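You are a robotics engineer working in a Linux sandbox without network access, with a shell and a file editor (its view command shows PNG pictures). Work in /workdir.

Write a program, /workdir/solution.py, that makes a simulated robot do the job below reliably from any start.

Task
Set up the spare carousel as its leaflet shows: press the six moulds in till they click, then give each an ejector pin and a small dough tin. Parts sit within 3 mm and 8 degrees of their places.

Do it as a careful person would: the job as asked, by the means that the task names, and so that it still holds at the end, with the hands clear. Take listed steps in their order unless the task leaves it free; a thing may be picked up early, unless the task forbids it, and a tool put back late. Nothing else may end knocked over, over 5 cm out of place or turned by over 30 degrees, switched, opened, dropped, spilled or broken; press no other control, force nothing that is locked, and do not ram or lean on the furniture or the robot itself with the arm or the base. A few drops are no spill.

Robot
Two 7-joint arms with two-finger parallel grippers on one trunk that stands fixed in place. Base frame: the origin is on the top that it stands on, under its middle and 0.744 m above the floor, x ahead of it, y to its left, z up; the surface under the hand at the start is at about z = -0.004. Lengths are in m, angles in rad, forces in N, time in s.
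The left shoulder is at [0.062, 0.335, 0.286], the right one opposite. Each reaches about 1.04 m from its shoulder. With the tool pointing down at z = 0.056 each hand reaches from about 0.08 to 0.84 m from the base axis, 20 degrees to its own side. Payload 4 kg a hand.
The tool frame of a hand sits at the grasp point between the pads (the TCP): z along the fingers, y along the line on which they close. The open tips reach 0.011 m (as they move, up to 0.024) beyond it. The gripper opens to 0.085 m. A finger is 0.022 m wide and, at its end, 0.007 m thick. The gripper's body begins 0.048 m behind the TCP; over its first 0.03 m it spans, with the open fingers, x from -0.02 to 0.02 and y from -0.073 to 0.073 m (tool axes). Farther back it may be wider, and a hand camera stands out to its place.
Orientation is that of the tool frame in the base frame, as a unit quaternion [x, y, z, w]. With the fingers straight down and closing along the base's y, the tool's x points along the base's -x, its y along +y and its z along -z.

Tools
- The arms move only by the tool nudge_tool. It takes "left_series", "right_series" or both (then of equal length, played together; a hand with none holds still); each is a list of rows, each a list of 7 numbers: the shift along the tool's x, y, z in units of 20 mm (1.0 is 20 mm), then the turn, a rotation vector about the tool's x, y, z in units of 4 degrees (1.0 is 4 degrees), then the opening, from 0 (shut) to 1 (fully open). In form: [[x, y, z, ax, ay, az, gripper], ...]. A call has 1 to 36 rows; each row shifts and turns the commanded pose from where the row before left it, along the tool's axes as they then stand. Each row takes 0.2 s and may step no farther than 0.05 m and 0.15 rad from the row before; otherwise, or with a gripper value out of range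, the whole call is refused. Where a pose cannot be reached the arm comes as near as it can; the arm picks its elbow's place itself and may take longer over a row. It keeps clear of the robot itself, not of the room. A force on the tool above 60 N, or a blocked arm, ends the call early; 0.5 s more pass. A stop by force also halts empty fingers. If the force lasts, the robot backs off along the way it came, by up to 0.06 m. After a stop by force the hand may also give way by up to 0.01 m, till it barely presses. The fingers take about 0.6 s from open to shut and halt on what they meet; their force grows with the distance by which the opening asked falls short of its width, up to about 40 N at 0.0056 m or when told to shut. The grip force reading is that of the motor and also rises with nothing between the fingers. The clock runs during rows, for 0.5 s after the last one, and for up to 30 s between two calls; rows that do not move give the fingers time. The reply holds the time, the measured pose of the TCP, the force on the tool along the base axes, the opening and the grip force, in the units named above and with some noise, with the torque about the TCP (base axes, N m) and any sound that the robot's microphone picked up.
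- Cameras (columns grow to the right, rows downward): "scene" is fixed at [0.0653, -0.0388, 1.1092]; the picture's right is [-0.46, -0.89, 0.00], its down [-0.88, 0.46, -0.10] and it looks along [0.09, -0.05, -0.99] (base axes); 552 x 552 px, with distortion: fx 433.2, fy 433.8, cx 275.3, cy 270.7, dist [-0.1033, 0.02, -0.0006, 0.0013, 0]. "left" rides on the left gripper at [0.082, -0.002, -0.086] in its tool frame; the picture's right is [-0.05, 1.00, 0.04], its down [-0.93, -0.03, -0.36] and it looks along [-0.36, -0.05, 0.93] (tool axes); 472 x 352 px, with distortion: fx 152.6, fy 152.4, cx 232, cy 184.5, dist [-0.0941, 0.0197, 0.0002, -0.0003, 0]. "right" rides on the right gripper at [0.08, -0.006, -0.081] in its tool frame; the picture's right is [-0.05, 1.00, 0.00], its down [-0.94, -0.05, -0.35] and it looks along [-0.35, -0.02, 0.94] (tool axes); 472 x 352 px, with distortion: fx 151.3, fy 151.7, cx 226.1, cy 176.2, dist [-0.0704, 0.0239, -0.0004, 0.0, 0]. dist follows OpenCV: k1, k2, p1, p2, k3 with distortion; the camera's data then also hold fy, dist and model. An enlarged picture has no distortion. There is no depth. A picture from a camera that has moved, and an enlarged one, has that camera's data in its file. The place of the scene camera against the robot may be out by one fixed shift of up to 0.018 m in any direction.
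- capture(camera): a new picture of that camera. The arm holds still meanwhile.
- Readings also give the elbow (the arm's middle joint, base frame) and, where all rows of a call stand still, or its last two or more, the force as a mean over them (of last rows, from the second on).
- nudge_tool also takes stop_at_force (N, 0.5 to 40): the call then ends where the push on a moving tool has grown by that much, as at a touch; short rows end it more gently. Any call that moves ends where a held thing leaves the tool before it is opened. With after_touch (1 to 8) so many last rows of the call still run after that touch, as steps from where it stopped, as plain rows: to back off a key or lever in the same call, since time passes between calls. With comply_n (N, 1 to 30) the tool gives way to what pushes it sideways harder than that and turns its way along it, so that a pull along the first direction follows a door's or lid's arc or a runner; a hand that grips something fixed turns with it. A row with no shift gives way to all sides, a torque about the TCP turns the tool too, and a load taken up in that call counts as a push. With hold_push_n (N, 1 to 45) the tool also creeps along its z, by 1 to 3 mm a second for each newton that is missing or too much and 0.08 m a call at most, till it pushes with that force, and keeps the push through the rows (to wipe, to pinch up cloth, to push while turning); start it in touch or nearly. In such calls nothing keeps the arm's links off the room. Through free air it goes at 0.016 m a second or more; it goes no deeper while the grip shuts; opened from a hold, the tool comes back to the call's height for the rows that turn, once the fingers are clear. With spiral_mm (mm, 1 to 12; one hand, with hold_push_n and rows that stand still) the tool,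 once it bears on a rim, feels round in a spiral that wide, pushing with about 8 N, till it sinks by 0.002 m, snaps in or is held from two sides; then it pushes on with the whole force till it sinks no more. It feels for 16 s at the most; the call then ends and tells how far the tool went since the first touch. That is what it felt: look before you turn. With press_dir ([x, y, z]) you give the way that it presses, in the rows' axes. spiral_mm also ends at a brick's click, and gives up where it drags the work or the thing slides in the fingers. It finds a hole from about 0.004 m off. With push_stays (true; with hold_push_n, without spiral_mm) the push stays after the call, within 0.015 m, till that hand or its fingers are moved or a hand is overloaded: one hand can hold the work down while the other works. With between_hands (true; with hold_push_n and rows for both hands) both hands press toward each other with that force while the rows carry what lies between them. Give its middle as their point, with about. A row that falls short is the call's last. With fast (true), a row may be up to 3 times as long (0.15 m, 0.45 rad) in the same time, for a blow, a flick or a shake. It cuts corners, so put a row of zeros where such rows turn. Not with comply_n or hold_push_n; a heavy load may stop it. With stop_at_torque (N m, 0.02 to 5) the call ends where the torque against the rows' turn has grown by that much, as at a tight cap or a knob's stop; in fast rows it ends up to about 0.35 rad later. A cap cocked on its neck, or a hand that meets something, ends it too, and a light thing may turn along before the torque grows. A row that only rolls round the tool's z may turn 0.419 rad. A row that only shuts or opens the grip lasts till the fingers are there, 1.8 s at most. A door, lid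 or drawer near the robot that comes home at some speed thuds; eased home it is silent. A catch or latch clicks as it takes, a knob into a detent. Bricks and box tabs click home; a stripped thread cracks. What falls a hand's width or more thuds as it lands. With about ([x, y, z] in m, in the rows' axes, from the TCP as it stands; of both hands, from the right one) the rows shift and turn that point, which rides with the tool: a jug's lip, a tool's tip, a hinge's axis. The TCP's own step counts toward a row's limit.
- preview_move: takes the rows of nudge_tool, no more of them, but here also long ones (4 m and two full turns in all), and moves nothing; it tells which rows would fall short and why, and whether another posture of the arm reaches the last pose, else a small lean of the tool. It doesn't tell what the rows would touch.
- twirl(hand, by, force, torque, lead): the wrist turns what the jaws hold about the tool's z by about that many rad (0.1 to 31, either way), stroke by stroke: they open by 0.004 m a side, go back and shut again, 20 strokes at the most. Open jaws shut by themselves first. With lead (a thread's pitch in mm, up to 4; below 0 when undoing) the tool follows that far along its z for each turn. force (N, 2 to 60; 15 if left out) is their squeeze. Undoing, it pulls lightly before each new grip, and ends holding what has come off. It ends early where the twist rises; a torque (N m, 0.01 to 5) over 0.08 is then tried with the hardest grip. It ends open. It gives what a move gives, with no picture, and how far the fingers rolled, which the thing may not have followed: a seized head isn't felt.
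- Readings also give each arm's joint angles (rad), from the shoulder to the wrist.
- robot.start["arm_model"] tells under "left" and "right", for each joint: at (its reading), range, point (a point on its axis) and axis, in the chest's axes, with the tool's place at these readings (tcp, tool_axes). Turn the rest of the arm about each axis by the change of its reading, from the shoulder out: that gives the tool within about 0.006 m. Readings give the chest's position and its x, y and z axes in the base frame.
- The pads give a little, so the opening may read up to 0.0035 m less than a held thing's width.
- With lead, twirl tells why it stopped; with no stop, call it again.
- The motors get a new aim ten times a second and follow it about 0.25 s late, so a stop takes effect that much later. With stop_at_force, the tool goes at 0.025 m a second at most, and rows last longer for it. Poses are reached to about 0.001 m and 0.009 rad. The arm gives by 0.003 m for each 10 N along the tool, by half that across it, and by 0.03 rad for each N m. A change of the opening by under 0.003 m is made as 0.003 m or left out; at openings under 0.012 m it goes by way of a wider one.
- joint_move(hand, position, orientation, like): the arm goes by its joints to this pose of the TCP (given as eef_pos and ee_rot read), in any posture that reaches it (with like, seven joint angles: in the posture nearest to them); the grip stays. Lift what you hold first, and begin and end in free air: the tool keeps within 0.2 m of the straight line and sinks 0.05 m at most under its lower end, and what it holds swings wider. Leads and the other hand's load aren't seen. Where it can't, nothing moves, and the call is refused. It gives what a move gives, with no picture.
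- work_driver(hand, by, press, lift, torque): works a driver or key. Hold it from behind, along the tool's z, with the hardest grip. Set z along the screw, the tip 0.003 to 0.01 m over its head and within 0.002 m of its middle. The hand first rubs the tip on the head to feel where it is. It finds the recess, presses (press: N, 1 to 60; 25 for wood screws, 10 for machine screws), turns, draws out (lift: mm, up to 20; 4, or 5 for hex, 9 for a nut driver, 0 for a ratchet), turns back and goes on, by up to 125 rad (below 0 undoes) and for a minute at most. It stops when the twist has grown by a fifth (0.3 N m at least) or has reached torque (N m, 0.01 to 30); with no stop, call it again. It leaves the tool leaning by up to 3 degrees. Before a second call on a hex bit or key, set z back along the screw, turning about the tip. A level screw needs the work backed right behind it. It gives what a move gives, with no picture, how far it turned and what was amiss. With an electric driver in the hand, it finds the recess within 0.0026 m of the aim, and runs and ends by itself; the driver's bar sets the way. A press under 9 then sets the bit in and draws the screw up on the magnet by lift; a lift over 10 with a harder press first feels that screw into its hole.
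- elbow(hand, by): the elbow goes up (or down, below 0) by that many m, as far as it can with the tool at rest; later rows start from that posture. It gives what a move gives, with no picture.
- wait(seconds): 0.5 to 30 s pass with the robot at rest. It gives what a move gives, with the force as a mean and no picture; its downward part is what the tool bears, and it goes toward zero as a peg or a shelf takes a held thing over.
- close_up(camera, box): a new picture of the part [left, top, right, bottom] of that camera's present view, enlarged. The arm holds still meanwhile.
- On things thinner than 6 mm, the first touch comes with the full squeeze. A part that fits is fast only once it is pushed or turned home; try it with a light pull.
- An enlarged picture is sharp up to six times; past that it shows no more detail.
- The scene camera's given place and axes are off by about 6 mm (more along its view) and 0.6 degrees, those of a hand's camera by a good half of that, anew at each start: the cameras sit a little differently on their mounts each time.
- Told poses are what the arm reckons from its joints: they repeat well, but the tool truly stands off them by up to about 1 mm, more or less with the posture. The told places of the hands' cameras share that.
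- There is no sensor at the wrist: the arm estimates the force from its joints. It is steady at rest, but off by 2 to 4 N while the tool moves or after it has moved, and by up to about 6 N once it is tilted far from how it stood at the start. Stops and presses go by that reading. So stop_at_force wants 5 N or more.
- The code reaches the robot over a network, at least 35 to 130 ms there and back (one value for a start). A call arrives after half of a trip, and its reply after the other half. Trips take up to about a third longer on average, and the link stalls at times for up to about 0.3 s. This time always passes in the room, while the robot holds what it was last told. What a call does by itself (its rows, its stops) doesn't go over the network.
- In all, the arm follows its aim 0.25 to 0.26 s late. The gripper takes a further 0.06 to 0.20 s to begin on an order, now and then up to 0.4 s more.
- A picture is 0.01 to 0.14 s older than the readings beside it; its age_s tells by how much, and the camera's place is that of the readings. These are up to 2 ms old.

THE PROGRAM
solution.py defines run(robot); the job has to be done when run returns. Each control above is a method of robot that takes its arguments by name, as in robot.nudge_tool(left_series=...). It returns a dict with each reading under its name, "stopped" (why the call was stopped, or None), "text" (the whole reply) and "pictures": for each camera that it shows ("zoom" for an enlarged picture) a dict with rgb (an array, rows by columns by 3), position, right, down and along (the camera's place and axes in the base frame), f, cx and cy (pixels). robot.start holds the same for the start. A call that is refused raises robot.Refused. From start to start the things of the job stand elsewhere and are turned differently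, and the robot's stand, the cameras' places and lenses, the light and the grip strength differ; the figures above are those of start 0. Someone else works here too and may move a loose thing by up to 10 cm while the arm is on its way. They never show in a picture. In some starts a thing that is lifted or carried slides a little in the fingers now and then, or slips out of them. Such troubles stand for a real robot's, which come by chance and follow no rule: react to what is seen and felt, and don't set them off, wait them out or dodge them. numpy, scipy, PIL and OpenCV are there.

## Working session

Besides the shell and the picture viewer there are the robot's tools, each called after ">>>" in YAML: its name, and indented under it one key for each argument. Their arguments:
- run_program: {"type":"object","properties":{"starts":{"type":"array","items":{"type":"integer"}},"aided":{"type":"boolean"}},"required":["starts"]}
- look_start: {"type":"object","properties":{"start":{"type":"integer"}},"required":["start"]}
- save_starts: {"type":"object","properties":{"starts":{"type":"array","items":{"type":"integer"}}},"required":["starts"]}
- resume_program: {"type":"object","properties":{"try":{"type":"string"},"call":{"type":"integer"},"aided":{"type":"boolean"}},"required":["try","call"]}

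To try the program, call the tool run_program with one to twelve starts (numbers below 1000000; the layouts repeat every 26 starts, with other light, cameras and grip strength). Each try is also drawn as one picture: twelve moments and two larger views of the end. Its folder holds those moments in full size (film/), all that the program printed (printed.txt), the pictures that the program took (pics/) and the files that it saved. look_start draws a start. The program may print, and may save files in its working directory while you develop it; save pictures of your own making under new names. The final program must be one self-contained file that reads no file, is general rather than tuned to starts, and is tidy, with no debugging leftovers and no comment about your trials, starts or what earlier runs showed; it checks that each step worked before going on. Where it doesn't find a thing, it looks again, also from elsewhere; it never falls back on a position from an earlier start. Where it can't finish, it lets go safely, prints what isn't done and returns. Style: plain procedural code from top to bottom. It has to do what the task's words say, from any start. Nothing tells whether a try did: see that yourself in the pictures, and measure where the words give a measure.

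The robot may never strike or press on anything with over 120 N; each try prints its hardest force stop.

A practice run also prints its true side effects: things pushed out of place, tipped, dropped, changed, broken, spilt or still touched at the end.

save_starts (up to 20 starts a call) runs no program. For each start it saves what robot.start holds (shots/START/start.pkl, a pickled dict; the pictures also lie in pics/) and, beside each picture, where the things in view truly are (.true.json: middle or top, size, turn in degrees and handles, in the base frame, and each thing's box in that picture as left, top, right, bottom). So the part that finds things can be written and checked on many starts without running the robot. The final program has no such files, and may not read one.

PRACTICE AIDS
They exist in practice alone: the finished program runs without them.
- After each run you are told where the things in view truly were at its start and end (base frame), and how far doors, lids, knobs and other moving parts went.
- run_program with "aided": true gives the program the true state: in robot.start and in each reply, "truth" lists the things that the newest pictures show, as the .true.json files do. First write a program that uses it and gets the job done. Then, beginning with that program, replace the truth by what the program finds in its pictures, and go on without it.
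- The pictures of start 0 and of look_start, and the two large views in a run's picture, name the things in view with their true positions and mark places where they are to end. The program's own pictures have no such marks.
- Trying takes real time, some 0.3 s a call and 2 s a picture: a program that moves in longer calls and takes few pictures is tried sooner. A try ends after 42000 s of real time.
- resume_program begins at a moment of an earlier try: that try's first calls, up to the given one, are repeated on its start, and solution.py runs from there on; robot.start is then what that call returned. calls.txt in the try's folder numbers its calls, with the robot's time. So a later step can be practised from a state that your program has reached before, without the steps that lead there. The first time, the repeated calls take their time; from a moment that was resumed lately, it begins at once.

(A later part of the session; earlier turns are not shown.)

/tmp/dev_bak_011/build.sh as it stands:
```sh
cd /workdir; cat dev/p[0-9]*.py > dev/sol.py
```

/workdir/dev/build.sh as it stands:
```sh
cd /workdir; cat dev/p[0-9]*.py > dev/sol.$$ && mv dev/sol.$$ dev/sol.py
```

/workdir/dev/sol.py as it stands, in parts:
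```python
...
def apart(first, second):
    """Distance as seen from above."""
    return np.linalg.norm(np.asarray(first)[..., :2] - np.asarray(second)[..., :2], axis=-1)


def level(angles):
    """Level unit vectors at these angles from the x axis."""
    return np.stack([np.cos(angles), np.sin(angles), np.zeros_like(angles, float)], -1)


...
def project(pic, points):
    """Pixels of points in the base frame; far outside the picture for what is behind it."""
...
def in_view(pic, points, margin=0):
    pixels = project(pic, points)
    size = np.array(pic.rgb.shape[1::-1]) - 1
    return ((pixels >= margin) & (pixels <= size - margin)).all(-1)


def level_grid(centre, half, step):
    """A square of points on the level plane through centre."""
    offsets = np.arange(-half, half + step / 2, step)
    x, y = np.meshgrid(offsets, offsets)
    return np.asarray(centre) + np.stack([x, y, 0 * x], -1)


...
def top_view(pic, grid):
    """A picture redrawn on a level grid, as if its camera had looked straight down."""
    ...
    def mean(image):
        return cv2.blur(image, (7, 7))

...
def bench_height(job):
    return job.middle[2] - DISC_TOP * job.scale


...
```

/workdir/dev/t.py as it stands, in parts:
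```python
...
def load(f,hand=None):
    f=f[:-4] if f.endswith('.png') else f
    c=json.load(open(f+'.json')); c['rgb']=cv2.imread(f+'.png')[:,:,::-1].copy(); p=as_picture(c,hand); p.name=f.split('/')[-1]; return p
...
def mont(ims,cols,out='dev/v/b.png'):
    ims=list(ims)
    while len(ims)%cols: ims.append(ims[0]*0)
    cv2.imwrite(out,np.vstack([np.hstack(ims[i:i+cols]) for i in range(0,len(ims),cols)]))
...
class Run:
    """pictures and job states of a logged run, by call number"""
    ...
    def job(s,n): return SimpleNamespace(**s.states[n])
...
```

```bash
cd /workdir; cat dev/show.py; sed -n '/#28[0-9] /,/^PLAN #292/p' runs/012_start12/printed.txt | cut -c1-230 | head -24; echo; sed -n '/^PLAN #341/,/^SEARCH #351/p' runs/012_start20/printed.txt | cut -c1-250; echo;  sed -n '/^PLAN #476/,/^SEARCH #514/p' runs/012_start10/printed.txt | cut -c1-200
```

```text
from t import *
ims=[]
for a in sys.argv[2:]:
    if 'start' in a: R=Run(a); continue
    im=cv2.imread(R.looks[int(a)].file); cv2.putText(im,R.name+' #'+a,(3,14),0,0.5,(0,0,255),1); ims.append(cv2.resize(im,(472,352)))
mont(ims,int(sys.argv[1]),'/workdir/dev/v/b.png')
   #280 428 l nudge n1 d[ 0.5 -0.   2.4] g41.5  -> [ 0.3578 -0.3274  0.0887] F[-0.2, 0.5, 11.6] op 42.1/1 q3 0.01 
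   #281 429 l nudge n1 d[ 0.5 -0.   2.4] g41.5  -> [ 0.3578 -0.3276  0.0886] F[-0.7, 1.5, 13.8] op 42.4/2 q3 0.01 
   #282 430 l nudge n1 d[ 0.5 -0.   2.4] g41.5  -> [ 0.3578 -0.3278  0.0885] F[-1.3, 2.8, 17.4] op 42.4/4 q3 0.01 
   #283 431 l nudge n1 d[ 0.5 -0.   2.4] g41.5  -> [ 0.36   -0.3305  0.0861] F[-0.1, -1.6, 15.3] op 42.1/2 q3 0.01 
   #284 432 l nudge n1 d[ 0.5 -0.   2.4] g41.5  -> [ 0.3603 -0.3302  0.0834] F[1.1, -2.3, 14.4] op 40.0/5 q3 0.00 
   #285 433 l nudge n1 d[ 0.5 -0.   2.4] g41.5  -> [ 0.3603 -0.3303  0.0833] F[0.1, -1.0, 17.6] op 40.0/6 q3 0.00 
   #286 434 l nudge n1 d[ 0.5 -0.   2.4] g41.5  -> [ 0.3603 -0.3303  0.0832] F[-0.4, 0.2, 20.0] op 40.3/7 q3 0.00 
   #287 434 l nudge n1 d[ 0.5 -0.   2.4] g41.5  -> [ 0.3603 -0.3303  0.0831] F[-0.5, 0.9, 22.3] op 40.3/7 q3 0.00 
   #288 435 l nudge n1 d[ 0.5 -0.   2.4] g41.5  -> [ 0.3603 -0.3304  0.0829] F[-1.1, 2.3, 26.0] op 40.8/8 q3 0.00 
   #289 436 l nudge n1 d[ 0.5 -0.   2.4] g41.5  -> [ 0.3603 -0.3304  0.0825] F[-1.4, 3.1, 28.3] op 41.1/10 q3 -0.00 
   #290 439 l nudge n11 d[ -5.6   0.1 -26.9] g41.5  -> [ 0.3584 -0.3261  0.0859] F[0.2, -0.3, 2.1] op 42.4/0 q3 0.01 ['stopped in row 11 (left hand): the held thing left the tool; the commanded pose is now the measured one']
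   #291 440 l nudge n2 d[ -6.2  -0.  -29.4] g41.5  -> [ 0.3586 -0.3261  0.1159] F[-1.5, 1.0, -0.9] op 42.4/0 q3 0.01 
   #292 441 l nudge n3 d[  6.2  -0.4 -57.5] g41.5  -> [ 0.3719 -0.3149  0.1704] F[-1.2, 0.9, 0.8] op 42.4/0 q3 0.01 
RIM PRESS #292 False
A mould was pressed down with full force, but no click was heard.
PLAN #292 mould [1, 1, 1, 1, 0, 1] NONE mould 653,109(0.59) | pin 91,-104(0.65) 156,-155(0.60) 154,-248(0.47) 162,-199(0.51) 386,-175(0.61) 501,46(0.57) | tin 258,-547(0.70) 241,-632(0.62) 203,-512(0.64) 154,-613(0.71) 110,-501(0.

PLAN #341 pin [1, 1, 1, 1, 2, 2] left [0.6238 0.1549 0.0098] [ 0.47 -0.84  0.27] seat None tilt -16 lean -90 cost 12.39 1.8s
   #342 539 l nudge n2 d[0. 0. 0.] g40.2  -> [0.5751 0.2072 0.2397] F[0.1, -0.4, -2.1] op 40.9/0 q3 0.01 
   #343 541 l jm [0.6126 0.1748 0.1257] q [ 0.16  0.68  0.    1.53 -0.31  0.78 -2.04] -> [0.6126 0.1755 0.1255] F[-2.1, 0.9, -0.2] op 40.9/0 q3 0.03 
   #344 look
  AGAIN d [-2.3175  0.0627  0.    ] [ 0.46 -0.86  0.23] 0.36
   #345 544 l nudge n5 d[-2.  -2.3 48.8] g40.2  -> [0.6178 0.16   0.0795] F[-0.9, -0.1, -0.7] op 40.9/0 q3 0.01 
   #346 545 l nudge n5 d[ 6.   0.7 17.5] g40.2 {'stop_at_force': 6} -> [0.6183 0.1612 0.0601] F[-0.7, 0.3, -1.1] op 40.9/0 q3 -0.00 
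   #347 look
  AGAIN d [-0.0223  0.0028 -0.    ] [ 0.45 -0.86  0.23] 0.32
   #348 546 l nudge n2 d[ 4.6 -0.4 15.3] g40.2  -> [0.6177 0.1611 0.0439] F[1.0, -0.7, 0.6] op 40.9/0 q3 -0.01 
   #349 548 l nudge n5 d[ 4.8  0.2 17.1] g40.2 {'stop_at_force': 6} -> [0.6169 0.1613 0.027 ] F[-1.6, -0.1, -0.6] op 40.9/0 q3 -0.02 
   #350 550 l nudge n2 d[0. 0. 0.] g17.2  -> [0.6169 0.1613 0.0271] F[0.3, 0.6, 0.4] op 25.1/35 q3 -0.02 
   #351 552 l nudge n7 d[-28.    1.5 -96.8] g17.2  -> [0.6184 0.161  0.0987] F[1.3, -0.2, -0.7] op 16.7/0 q3 0.03 ['stopped in row 6 (left hand): the held thing left the tool; the commanded pose is now the measured one']
TAKE FAILED #351 mould  | pin 80,144(0.53) 128,159(0.62) 89,-58(0.68) | tin 333,-281(0.66) 426,-332(0.63) 401,-267(0.70) 240,-266(0.64) 317,-352(0.69) 250,-368(0.61)
SEARCH #351 pin [0.6184 0.161  0.0987]

PLAN #476 tin [1, 3, 2, 2, 3, 2] right [ 0.3861 -0.3412  0.0174]  seat 5 tilt -0 lean -0 cost 0.13 1.5s
   #477 865 r nudge n2 d[0. 0. 0.] g69.5  -> [ 0.2977 -0.1265  0.1926] F[-0.6, 0.1, 0.6] op 69.4/0 q3 -0.04 
   #478 870 r jm [ 0.382  -0.3299  0.132 ] q [ 0.    0.3   0.    2.17 -0.    0.67 -1.22] -> [ 0.3823 -0.3302  0.1317] F[-1.4, -1.1, -0.2] op 69.4/0 q3 0.03 
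   #479 look
  AGAIN d [-0.4  0.5  0. ]  0.71
   #480 872 r nudge n5 d[11.   0.4 46.7] g69.5  -> [ 0.3848 -0.3402  0.085 ] F[-0.4, 0.0, 0.1] op 69.4/0 q3 0.03 
   #481 873 r nudge n5 d[ 0.8 -0.7 18. ] g69.5 {'stop_at_force': 6} -> [ 0.386  -0.3413  0.0673] F[-1.1, 0.4, 0.2] op 69.4/0 q3 0.03 
   #482 look
  AGAIN d [-0.15 -0.3   0.  ]  0.72
   #483 874 r nudge n2 d[-0.5  0.3 17.3] g69.5  -> [ 0.3854 -0.3411  0.05  ] F[-1.6, 0.5, 1.0] op 69.4/0 q3 0.03 
   #484 876 r nudge n5 d[-0.1 -0.2 18. ] g69.5 {'stop_at_force': 6} -> [ 0.3852 -0.3409  0.0322] F[-0.4, 0.2, -0.7] op 69.4/0 q3 0.02 
   #485 877 r nudge n2 d[0. 0. 0.] g51.5  -> [ 0.386  -0.3414  0.0324] F[-1.6, -0.2, 0.0] op 54.2/17 q3 0.02 
   #486 879 r nudge n7 d[ -0.6   0.3 -97.8] g51.5  -> [ 0.385  -0.3402  0.1301] F[-1.3, 0.4, 0.1] op 53.8/17 q3 0.05 
   #487 883 r jm [ 0.4    -0.2359  0.1563] q [ 0.27  0.31  0.    2.04 -0.    0.79 -0.1 ] -> [ 0.3999 -0.2358  0.1565] F[-0.9, -0.1, 1.0] op 53.8/17 q3 0.00 
   #488 884 r jm [ 0.3603 -0.2468  0.1263] q [ 0.27  0.3   0.    2.2   0.    0.64 -0.1 ] -> [ 0.3599 -0.2469  0.126 ] F[-1.9, 0.4, 1.0] op 53.8/18 q3 -0.00 
   #489 look
AIM held d [-13.8618   0.424  -11.1796] axis [ 0.  0. -1.] [ 0.026   0.0267 -0.9993] share 0.12
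AIM target [-0.4  -0.95  0.  ]
   #490 886 r nudge n3 d[39.8  1.  -0.3] g51.5  -> [ 0.3995 -0.2412  0.1262] F[-2.4, -0.5, 0.5] op 53.8/18 q3 0.01 
   #491 888 r nudge n2 d[-0.1 -0.4 15.7] g51.5  -> [ 0.3995 -0.2402  0.1105] F[-1.7, 0.0, -0.2] op 53.8/18 q3 -0.00 
   #492 890 r nudge n10 d[-0.3  0.6 18. ] g51.5 {'stop_at_force': 5} -> [ 0.3995 -0.2407  0.1008] F[-1.2, 1.3, 0.7] op 53.8/18 q3 0.01 ['stopped in row 9 (..force']
   #493 891 r nudge n5 d[-0.2  0.1  8.3] g51.5 {'stop_at_force': 5} -> [ 0.3996 -0.2408  0.1008] F[-1.6, 1.8, 1.1] op 53.8/18 q3 0.00 ['stopped in row 3 (..force']
   #494 892 r nudge n3 d[ -0.    0.1 -43. ] g51.5  -> [ 0.3997 -0.2411  0.1443] F[-0.4, 0.1, -0.8] op 53.8/18 q3 0.00 
   #495 893 r jm [ 0.3603 -0.2468  0.1263] q [ 0.27  0.3   0.    2.2   0.    0.64 -0.1 ] -> [ 0.3599 -0.247   0.1267] F[-1.6, -1.2, -0.8] op 53.8/18 q3 -0.00 
   #496 look
AIM held d [-9.2199 -0.8278 -7.2131] axis [-0.  0. -1.] [-0.2851 -0.0194 -0.9583] share 0.11
AIM target [-0.05  0.05  0.  ]
   #497 895 r nudge n3 d[39.8  0.6  0.4] g51.5  -> [ 0.4001 -0.2399  0.1262] F[-0.9, 0.4, -0.5] op 53.8/17 q3 -0.00 
   #498 896 r nudge n2 d[-1.   0.7 15.7] g51.5  -> [ 0.399  -0.2413  0.1104] F[-0.5, 1.2, -0.8] op 53.8/18 q3 -0.01 
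   #499 898 r nudge n9 d[ 0.3 -0.4 17.9] g51.5 {'stop_at_force': 5} -> [ 0.399  -0.2414  0.1007] F[-1.4, -0.9, 1.0] op 53.8/18 q3 -0.00 ['stopped in row 7 (..force']
   #500 899 r nudge n5 d[ 0.3 -0.5  8.2] g51.5 {'stop_at_force': 5} -> [ 0.3991 -0.2415  0.1007] F[-1.6, -0.9, 1.0] op 53.8/18 q3 -0.00 ['stopped in row 3 (..force']
   #501 901 r nudge n3 d[  0.   -0.1 -43. ] g51.5  -> [ 0.3989 -0.2415  0.1442] F[-1.0, -0.1, -1.1] op 53.8/18 q3 -0.00 
   #502 902 r jm [ 0.3603 -0.2468  0.1263] q [ 0.27  0.3   0.    2.2   0.    0.64 -0.1 ] -> [ 0.36   -0.2468  0.1269] F[-1.8, -0.8, -0.5] op 53.8/18 q3 -0.01 
   #503 look
AIM held d [-9.2507 -0.7615 -7.3928] axis [ 0. -0. -1.] [-0.2803 -0.0191 -0.9597] share 0.11
AIM target [-0.1  0.   0. ]
   #504 904 r nudge n3 d[39.6  0.8  0.6] g51.5  -> [ 0.3995 -0.2408  0.1258] F[-2.5, 0.4, 0.2] op 53.8/18 q3 -0.01 
   #505 905 r nudge n2 d[-0.4 -0.  15.3] g51.5  -> [ 0.3988 -0.2409  0.1105] F[-1.6, -1.0, -0.6] op 53.8/18 q3 -0.00 
   #506 907 r nudge n10 d[ 0.4 -0.1 18. ] g51.5 {'stop_at_force': 5} -> [ 0.399  -0.2408  0.1006] F[-1.4, 0.9, 1.0] op 53.8/18 q3 -0.01 ['stopped in row 8 (..force']
   #507 908 r nudge n5 d[0.1 0.  8.1] g51.5 {'stop_at_force': 5} -> [ 0.3991 -0.2408  0.1006] F[-1.0, 1.5, 0.8] op 53.8/18 q3 -0.01 ['stopped in row 3 (..force']
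   #508 909 r nudge n3 d[  0.1  -0.1 -43. ] g51.5  -> [ 0.399  -0.241   0.1439] F[-1.5, 0.4, -0.9] op 53.8/18 q3 -0.01 
PUT FAILED #508
REST #508 [0.1382 0.0926 0.0281] tilt -0 axis [ 0. -0.  1.]
   #509 914 r jm [ 0.3267 -0.0442  0.1336] q [ 0.82  0.42 -0.    1.95  0.    0.77 -1.26] -> [ 0.3268 -0.0437  0.1342] F[-0.9, -0.5, 0.8] op 53.8/18 q3 0.02 
   #510 918 r jm [0.1382 0.0926 0.1201] q [ 1.39  0.52  0.    1.84 -0.    0.79 -2.44] -> [0.1386 0.0928 0.1204] F[-0.3, 0.2, -1.4] op 53.4/18 q3 0.02 
   #511 923 r nudge n24 d[ 0.   0.  94.3] g51.5 {'stop_at_force': 5} -> [0.1387 0.0932 0.038 ] F[1.1, -0.4, 0.1] op 53.4/17 q3 0.02 ['stopped in row 23 ..force']
   #512 924 r nudge n3 d[ 0.3  0.3 11.9] g51.5 {'stop_at_force': 5} -> [0.1387 0.0931 0.038 ] F[0.2, -0.7, 0.1] op 53.4/17 q3 0.02 ['stopped in row 2 (..force']
   #513 926 r nudge n2 d[0. 0. 0.] g69.5  -> [0.1388 0.0931 0.0379] F[0.2, -0.3, -0.5] op 69.4/0 q3 0.02 
   #514 927 r nudge n5 d[  0.   0. -92.] g69.5  -> [0.1387 0.0929 0.1303] F[-0.9, 0.5, -0.9] op 69.4/0 q3 0.04 
SEARCH #514 tin [0.1387 0.0929 0.1303]
```

```bash
cd /workdir/dev; python3 show.py 3 012_start10 482 489 496 415 417 419 012_start20 344 347 012_start13 346 012_start13 350 352 379 2>&1 | tail -3; grep -n " look" ../runs/012_start13/printed.txt | awk '{print $2}' | tr '\n' ' ' | grep -o "#33[0-9].*#39[0-9]"; sed -n '/^PLAN #24[0-9]/,/#280 /p' ../runs/012_start12/printed.txt | cut -c1-190 | tail -28
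```

```text
    im=cv2.imread(R.looks[int(a)].file); cv2.putText(im,R.name+' #'+a,(3,14),0,0.5,(0,0,255),1); ims.append(cv2.resize(im,(472,352)))
                  ~~~~~~~^^^^^^^^
KeyError: 350
#334 #339 #342 #346 #349 #352 #356 #359 #365 #372 #375 #378 #382 #384 #386 #389 #392 #398
   #256 look
AIM held d [-0.6717  0.3441 -0.005 ] axis [-0.2054 -0.0013 -0.9787] [-0.2101 -0.0118 -0.9776] share 0.47
AIM target [ 0.  -0.4  0. ]
   #257 401 l nudge n2 d[27.6 -0.1 -6.4] g41.1  -> [ 0.3651 -0.3198  0.1255] F[-0.7, 0.9, 0.4] op 52.5/50 q3 0.01 
   #258 403 l nudge n6 d[ 8.2  0.5 39.2] g41.1  -> [ 0.3659 -0.3209  0.0853] F[-0.5, 0.0, 0.5] op 52.5/49 q3 0.01 
   #259 405 l nudge n7 d[ 2.8 -0.9 13.5] g41.1 {'stop_at_force': 10} -> [ 0.3658 -0.3198  0.0729] F[-1.7, 1.3, 3.1] op 52.0/49 q3 0.00 
   #260 406 l nudge n1 d[0.5 0.  2.4] g41.1  -> [ 0.3658 -0.3198  0.0729] F[-2.2, 2.4, 5.8] op 52.0/48 q3 0.00 
   #261 407 l nudge n1 d[0.5 0.  2.4] g41.1  -> [ 0.3658 -0.3198  0.0728] F[-3.0, 4.3, 9.5] op 52.0/49 q3 0.00 
   #262 408 l nudge n1 d[0.5 0.  2.4] g41.1  -> [ 0.3659 -0.3198  0.0728] F[-3.4, 5.5, 12.0] op 52.0/48 q3 0.00 
   #263 408 l nudge n1 d[0.5 0.  2.4] g41.1  -> [ 0.3659 -0.3197  0.0728] F[-4.2, 7.2, 15.9] op 52.0/48 q3 0.00 
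   #264 409 l nudge n1 d[0.5 0.  2.4] g41.1  -> [ 0.366  -0.3197  0.0727] F[-4.6, 8.1, 18.3] op 52.0/48 q3 0.00 
   #265 410 l nudge n1 d[0.5 0.  2.4] g41.1  -> [ 0.3661 -0.3196  0.0726] F[-5.0, 9.2, 20.7] op 52.0/48 q3 0.00 
   #266 411 l nudge n1 d[0.5 0.  2.4] g41.1  -> [ 0.3661 -0.3197  0.0725] F[-5.6, 12.4, 24.7] op 52.0/48 q3 0.00 
   #267 411 l nudge n1 d[0.5 0.  2.4] g41.1  -> [ 0.3661 -0.3198  0.0722] F[-6.4, 12.1, 26.8] op 51.5/47 q3 0.00 
   #268 412 l nudge n1 d[0.5 0.  2.4] g41.1  -> [ 0.3662 -0.3198  0.0721] F[-6.6, 14.6, 29.7] op 51.5/48 q3 0.00 
   #269 413 l nudge n1 d[0.5 0.  2.4] g41.1  -> [ 0.3661 -0.3199  0.0719] F[-7.5, 16.4, 33.7] op 51.5/47 q3 0.00 
   #270 416 l nudge n10 d[ -5.3  -0.  -24.4] g41.1  -> [ 0.3659 -0.3199  0.0723] F[-1.8, 1.5, 3.8] op 51.5/46 q3 0.00 
   #271 417 l nudge n2 d[0. 0. 0.] g61.1  -> [ 0.3658 -0.3197  0.0711] F[-1.9, 1.2, -1.4] op 60.8/0 q3 0.00 
   #272 418 l nudge n2 d[ -8.2  -0.1 -38.1] g61.1  -> [ 0.3655 -0.3201  0.1111] F[-0.6, 0.5, -0.3] op 60.8/0 q3 0.01 
   #273 419 l nudge n4 d[ -4.1  -0.1 -61.2] g61.1  -> [ 0.372  -0.3144  0.1709] F[-1.3, -0.9, -0.7] op 60.8/0 q3 0.01 
   #274 look
SEATED mould [-0.2  -0.55  0.  ] 0.66
   #275 421 l nudge n2 d[0. 0. 0.] g41.5  -> [ 0.3721 -0.3145  0.1713] F[-0.4, 2.0, -0.9] op 42.1/0 q3 0.01 
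   #276 423 l nudge n8 d[-3.9  0.4 73.7] g41.5  -> [ 0.3584 -0.3267  0.1008] F[-0.4, 1.5, 0.7] op 42.1/0 q3 0.01 
   #277 425 l nudge n8 d[ 2.8 -0.2 15.7] g41.5 {'stop_at_force': 8} -> [ 0.3575 -0.3277  0.0889] F[0.3, 0.3, 3.5] op 42.1/0 q3 0.01 ['stopped in row 8 (..force']
   #278 427 l nudge n3 d[ 1.7 -0.4  3.8] g41.5 {'stop_at_force': 8} -> [ 0.3577 -0.3273  0.0888] F[-0.3, -0.1, 6.1] op 42.1/1 q3 0.01 
   #279 427 l nudge n1 d[ 0.5 -0.   2.4] g41.5  -> [ 0.3578 -0.3274  0.0887] F[0.2, -0.3, 9.2] op 42.1/1 q3 0.01 
   #280 428 l nudge n1 d[ 0.5 -0.   2.4] g41.5  -> [ 0.3578 -0.3274  0.0887] F[-0.2, 0.5, 11.6] op 42.1/1 q3 0.01 
```

```bash
cd /workdir/dev; python3 show.py 4 012_start10 482 489 415 417 012_start20 344 347 012_start13 342 346 349 352 375 378 2>&1 | tail -3
```

```text
(no output)
```

View /workdir/dev/v/b.png

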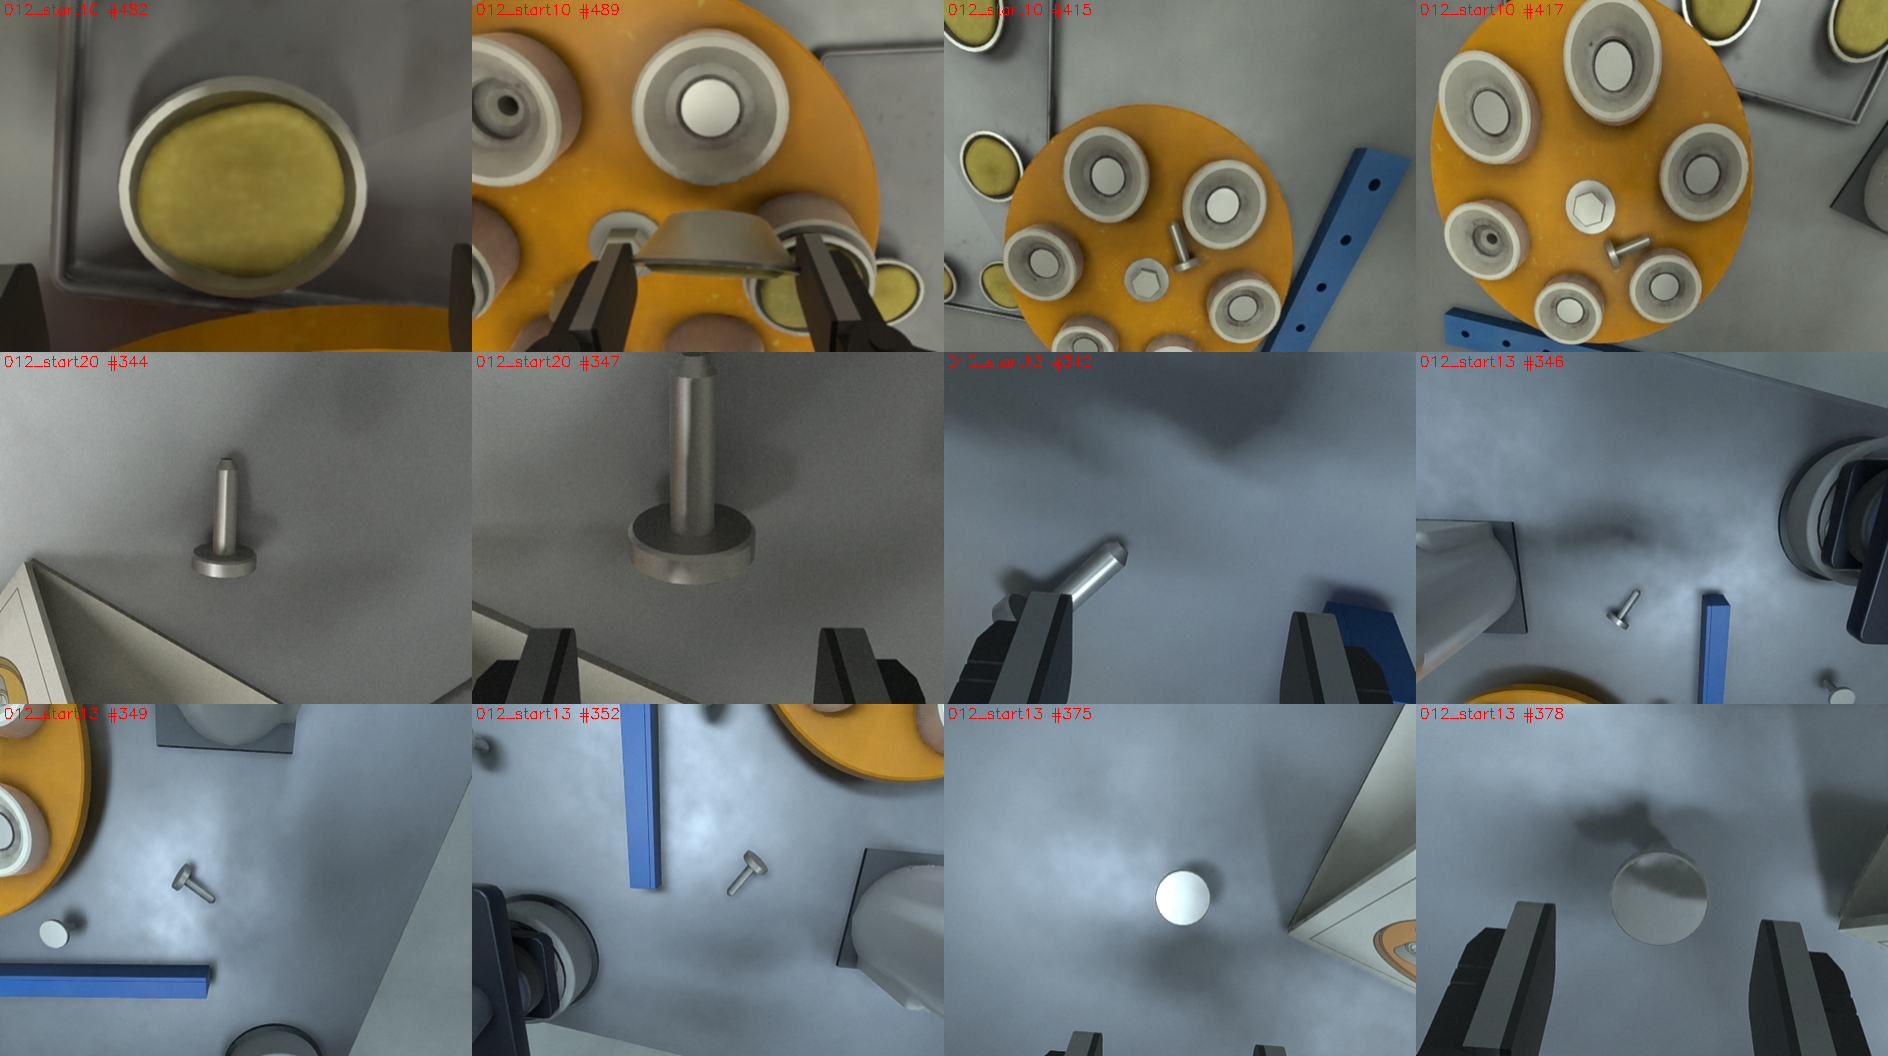

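```bash
cd /workdir/dev; cat > n0.py <<'EOF'
from t import *
ims=[]
for r,n,kind in (('012_start12',301,'mould'),('012_start20',439,'pin')):
    R=Run(r); job=R.job(n); part=[p for p in job.loose if p.kind==kind][0]
    print(r,part, 'wall',job.clutter[-1], apart(job.clutter[-1],part.top)-job.clutter[-1][2])
    c=job.clutter[:-1]; c=c[np.argsort(apart(c,part.top))][:12]; print(np.c_[c[:,:2]-part.top[:2],c[:,3]].round(3).tolist())
    ns=[k for k in R.looks if k<=n][-3:]
    for k in ns:
        pic=R.pic(k); im=pic.rgb[:,:,::-1].copy()
        for c in job.clutter[:-1]:
            u=project(pic,np.array([c[0],c[1],c[3]])); cv2.circle(im,tuple(int(x) for x in u),2,(0,int(255-min(c[3],.1)*2550),255),-1)
        ims.append(im)
R=Run('012_start20')
for k in (288,292,294): ims.append(R.pic(k).rgb[:,:,::-1]) if k in R.looks else print([k for k in R.looks if 283<k<300])
mont(ims,3,'/workdir/dev/v/b.png')
EOF
python3 n0.py; grep LOOSE ../runs/012_start20/printed.txt
```

```text
012_start12 namespace(kind='mould', top=array([0.6539, 0.1091, 0.0285]), axis=array([0., 0., 1.]), share=np.float64(0.5772563530479791)) wall [50.4427 -4.666  50.      2.    ] 0.017258695838208382
[[-0.039, 0.047, 0.169], [-0.04, 0.054, 0.165], [-0.049, 0.048, 0.148], [-0.059, 0.039, 0.135], [-0.05, 0.055, 0.157], [-0.059, 0.048, 0.135], [-0.042, 0.065, 0.161], [-0.021, 0.076, 0.191], [-0.059, 0.055, 0.139], [-0.029, 0.077, 0.188], [-0.049, 0.066, 0.157], [-0.069, 0.048, 0.126]]
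012_start20 namespace(kind='pin', top=array([ 0.6442,  0.1212, -0.0047]), axis=array([-0.0015,  0.0037, -1.    ]), share=np.float64(0.4515390883890054)) wall [49.8766 -8.9587 50.      2.    ] 0.06263143901754376
[[0.003, -0.021, 0.152], [-0.01, -0.02, 0.139], [-0.02, -0.011, 0.087], [0.001, -0.027, 0.152], [-0.02, -0.018, 0.125], [-0.009, -0.026, 0.129], [0.011, -0.026, 0.169], [-0.02, -0.026, 0.115], [-0.029, -0.018, 0.114], [0.02, -0.028, 0.188], [0.002, -0.037, 0.156], [-0.009, -0.037, 0.148]]
LOOSE mould 137,76(0.54) 339,190(0.57) 511,179(0.57) 373,293(0.60) 298,310(0.60) 468,304(0.60) | pin 80,144(0.53) 128,159(0.62) 447,551(0.60) 89,-58(0.68) 580,232(0.52) 222,81(0.80) 171,-109(0.57) | tin 333,-281(0.66) 426,-332(0.63) 401,-267(0.70) 240,-266(0.64) 317,-352(0.69) 250,-368(0.61)
```

View /workdir/dev/v/b.png

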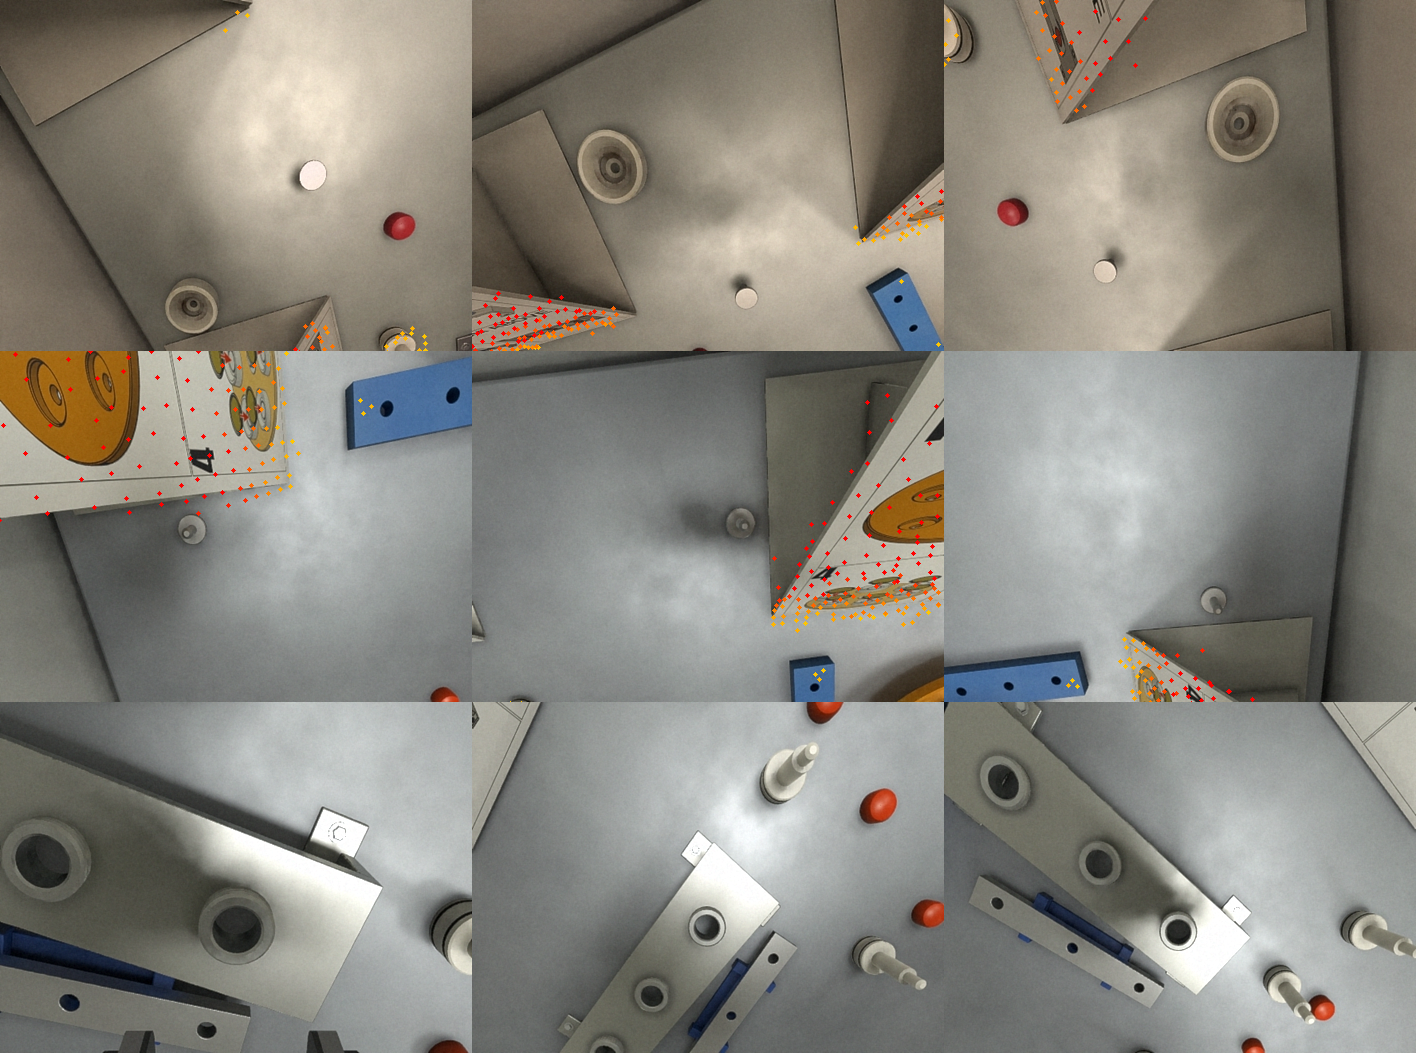

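View /workdir/runs/012_start20/film.png

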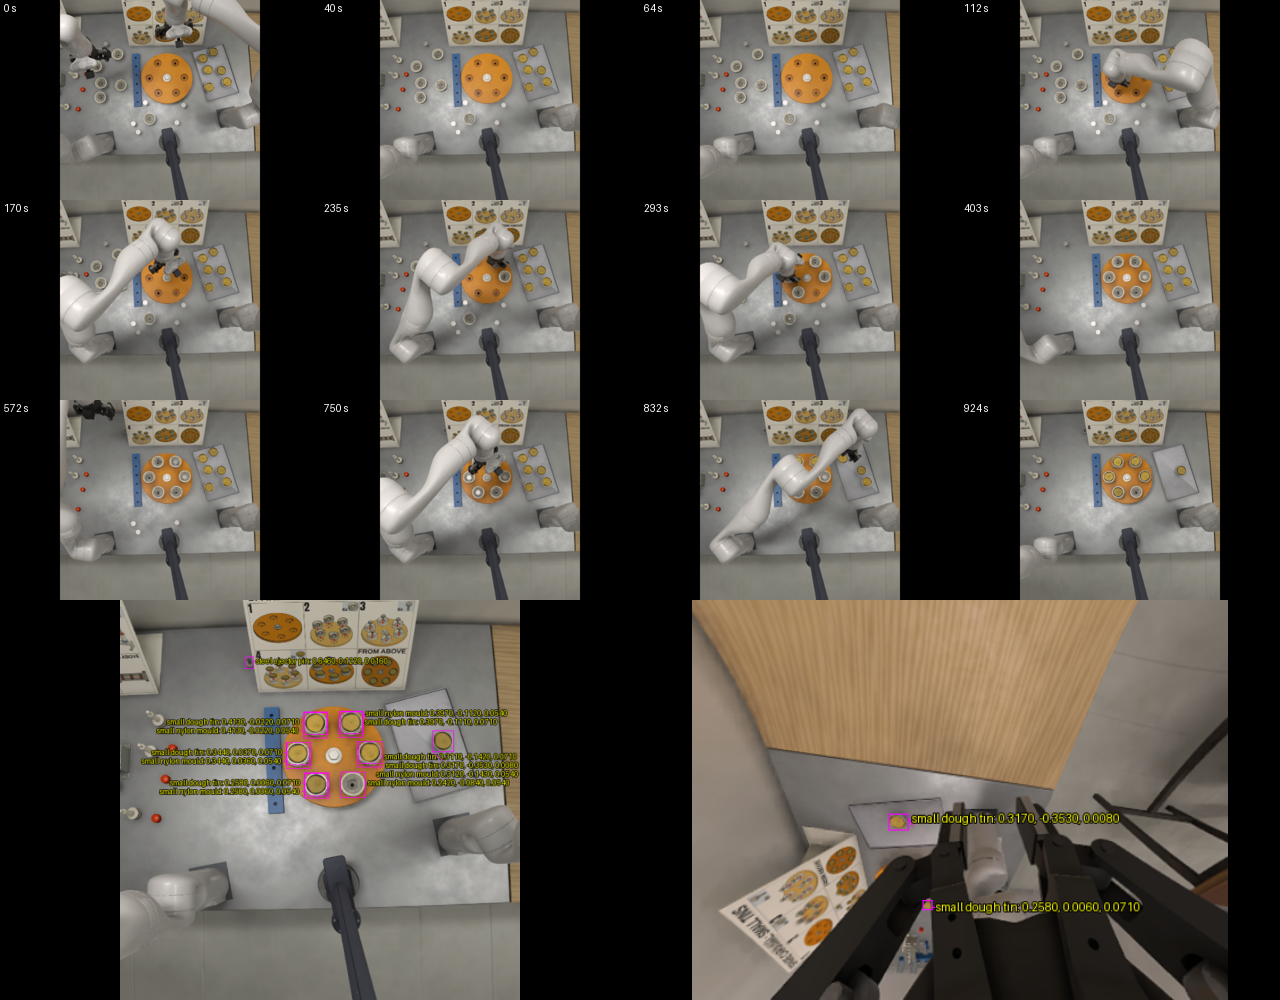

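```bash
cd /workdir/dev; ls ../runs | tr '\n' ' '; ls ../runs/012_start12/pics | head -12; cat > w0.py <<'EOF'
from t import *
ims=[]
for r in sys.argv[1:]:
    R=Run(r); n=max(R.states); job=R.job(n)
    pics=[load(f) for f in sorted(glob.glob(R.dir+'/pics/*_left.png')+glob.glob(R.dir+'/pics/*_right.png')) if '/000_' not in f]
    grid=level_grid([0.45,job.middle[1],bench_height(job)],0.6,0.004)
    V=[top_view(p,grid) for p in pics]; W=[in_view(p,grid,1) for p in pics]
    F=np.sum([v.edges[0] for v in V],0)/(np.sum(W,0)[...,None]+1)
    im=np.uint8(np.clip(128+F[...,0]*250,0,255)); im=cv2.cvtColor(im,cv2.COLOR_GRAY2BGR)
    w=job.clutter[-1]; im[abs(apart(grid,w)-w[2])<0.002]=(0,0,255)
    ims.append(np.ascontiguousarray(im.transpose(1,0,2)[::-1,::-1]))
mont(ims,4,'/workdir/dev/v/b.png')
EOF
python3 w0.py 012_start1 012_start3 012_start12 012_start20 012_start10 012_start13 011_start5 011_start6
```

```text
003_start0 005_start0 006_start0 007_start0 007_start16 007_start7 008_start0 008_start15 008_start16 008_start20 008_start24 008_start3 008_start8 008_start9 009_start0 009_start20 009_start3 010_start0 010_start20 010_start3 011_start1 011_start10 011_start11 011_start12 011_start13 011_start14 011_start2 011_start4 011_start5 011_start6 012_start1 012_start10 012_start12 012_start13 012_start20 012_start3 000_left.json
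000_left.png
000_right.json
000_right.png
000_scene.json
000_scene.png
009_zoom.json
009_zoom.png
010_zoom.json
010_zoom.png
011_left.json
011_left.png
```

View /workdir/dev/v/b.png

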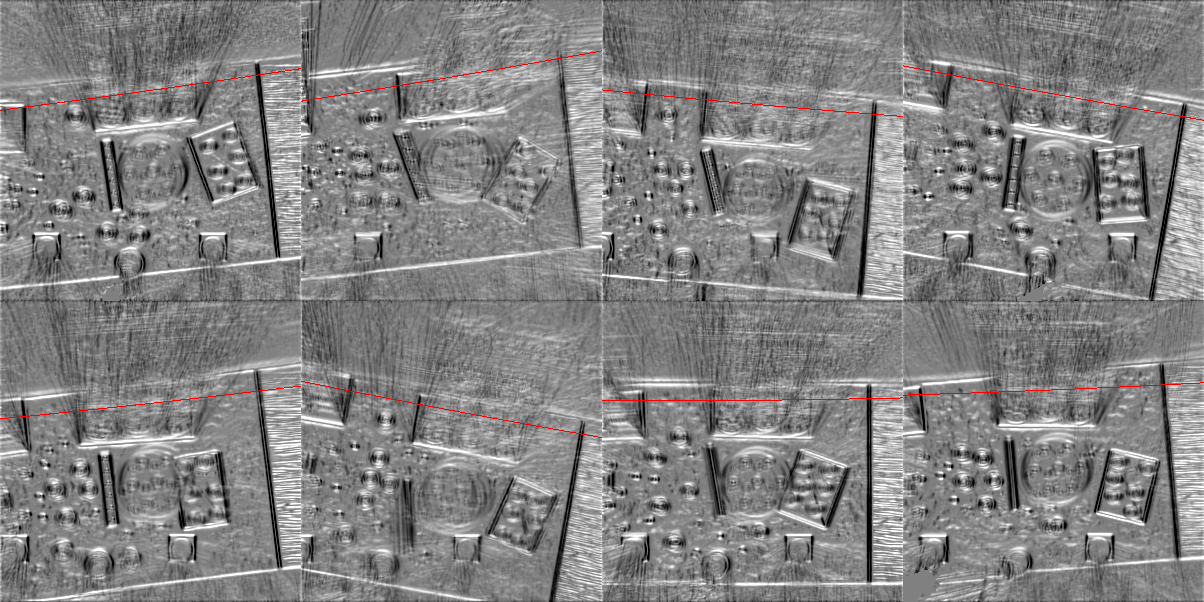

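```bash
cd /workdir/dev; cat > w1.py <<'EOF'
from t import *
for r in sorted(glob.glob('../runs/01[12]_*')):
    R=Run(r.split('/')[-1]); n=max(R.states); job=R.job(n)
    pics=[load(f) for f in sorted(glob.glob(R.dir+'/pics/*_left.png')+glob.glob(R.dir+'/pics/*_right.png')) if '/000_' not in f][::3]
    t0=time.time()
    grid=level_grid([0.3,job.middle[1],bench_height(job)],0.64,0.004)
    F=np.mean([top_view(p,grid).edges[0] for p in pics],0)
    A=np.radians(np.arange(-25,25,0.25))
    P=np.array([np.histogram(grid@level(a),400,(-0.6,1.0),weights=F@level(2*a)[:2])[0] for a in A]); d=-0.598+0.004*np.arange(400)
    i=P[:,d<0].max(1).argmax(); f=P[i,d<0].argmax(); b=np.where(d>0.62,P[i],-9).argmax()
    print(R.name,len(pics),'%.2f front %.3f (%.0f) back %.3f (%.0f) depth %.3f  %.1fs'%(np.degrees(A[i]),d[f],P[i,f],d[b],P[i,b],d[b]-d[f],time.time()-t0),P[i,f+190:f+208].round().astype(int), 'tallest %.3f'%job.clutter[:-1,3].max(), 'far %.3f'%(d[f]+0.8-np.quantile(job.clutter[:-1,:2]@level(A[i])[:2],.995)))
EOF
python3 w1.py
```

```text
011_start1 9 6.00 front -0.050 (75) back 0.754 (23) depth 0.804  1.2s [ 1  3  5  3 -1 -3  0  7  9  6 13 23 18 11  8  4  0 -1] tallest 0.257 far 0.084
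011_start10 10 7.25 front -0.110 (78) back 0.690 (41) depth 0.800  0.9s [ 0 -2 -3 -2 -2  1  3  6 15 34 41 23 17 23 23 20 16 13] tallest 0.286 far 0.042
011_start11 10 0.25 front -0.098 (42) back 0.714 (14) depth 0.812  0.9s [ 0 -1  2  5  7  7  4  2  9 13  5  4  9 14 12  7  0 -2] tallest 0.262 far 0.055
011_start12 10 -4.50 front -0.074 (49) back 0.706 (25) depth 0.780  1.0s [ 3  3  4  9 16 25 22 24 25 14 15 14 11  7  4  0 -4 -4] tallest 0.270 far 0.065
011_start13 10 -10.25 front -0.078 (98) back 0.710 (18) depth 0.788  1.2s [-6 -3  1  9 13 10 15 18 15 14 13 15 13 10 12  6  3 -1] tallest 0.259 far 0.070
011_start14 9 9.25 front -0.062 (45) back 0.746 (19) depth 0.808  0.9s [-4 -2  6 11  9  3  6 14 19 11  3 11 19 19 14  8  2 -1] tallest 0.266 far 0.094
011_start2 8 9.00 front -0.074 (104) back 0.710 (30) depth 0.784  0.6s [10 11  9  8 14 23 30 22  9  6 10 15 16 13 11  6  3  1] tallest 0.242 far 0.088
011_start4 9 7.00 front -0.066 (31) back 0.746 (25) depth 0.812  0.5s [-1 -1  1  6  7  7 11 11 11 23 21 16 22 25 22 17  9  4] tallest 0.262 far 0.048
011_start5 9 -0.25 front -0.078 (71) back 0.714 (39) depth 0.792  0.7s [ 0  4  2  2 10 13 11 22 39 39 16  0 20 31 23 14  7  1] tallest 0.254 far 0.069
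011_start6 9 4.75 front -0.034 (49) back 0.750 (31) depth 0.784  0.7s [ 0  0  6 12 16 26 31 12  1 11 19 16  9  4  2  0 -5 -7] tallest 0.241 far 0.066
012_start1 9 6.00 front -0.050 (75) back 0.754 (22) depth 0.804  0.6s [ 0  3  4  3  1 -2  0  6  9  5 12 22 19 12  8  4  0 -1] tallest 0.255 far 0.084
012_start10 10 7.25 front -0.110 (80) back 0.690 (41) depth 0.800  0.9s [ 0 -2 -3 -2 -2  1  3  6 16 35 41 23 18 24 22 19 16 13] tallest 0.287 far 0.063
012_start12 10 -4.50 front -0.074 (48) back 0.706 (25) depth 0.780  0.9s [ 3  3  4  9 16 25 22 24 24 14 15 15 11  6  4  1 -4 -5] tallest 0.272 far 0.065
012_start13 10 -10.25 front -0.078 (97) back 0.710 (18) depth 0.788  0.7s [-6 -3  2  9 11  9 14 18 16 16 14 15 13  9 12  6  2 -2] tallest 0.262 far 0.072
012_start20 9 -11.00 front -0.062 (40) back 0.734 (21) depth 0.796  0.6s [ 0  2  7 14 14 11 15 18 18 21 20 12 12 16 17 10  2 -3] tallest 0.252 far 0.068
012_start3 6 6.50 front -0.074 (115) back 0.722 (28) depth 0.796  0.5s [ 8  6 10 11 11 10 10 15 23 28 24 12 12 22 24 21 14 10] tallest 0.254 far 0.079
```

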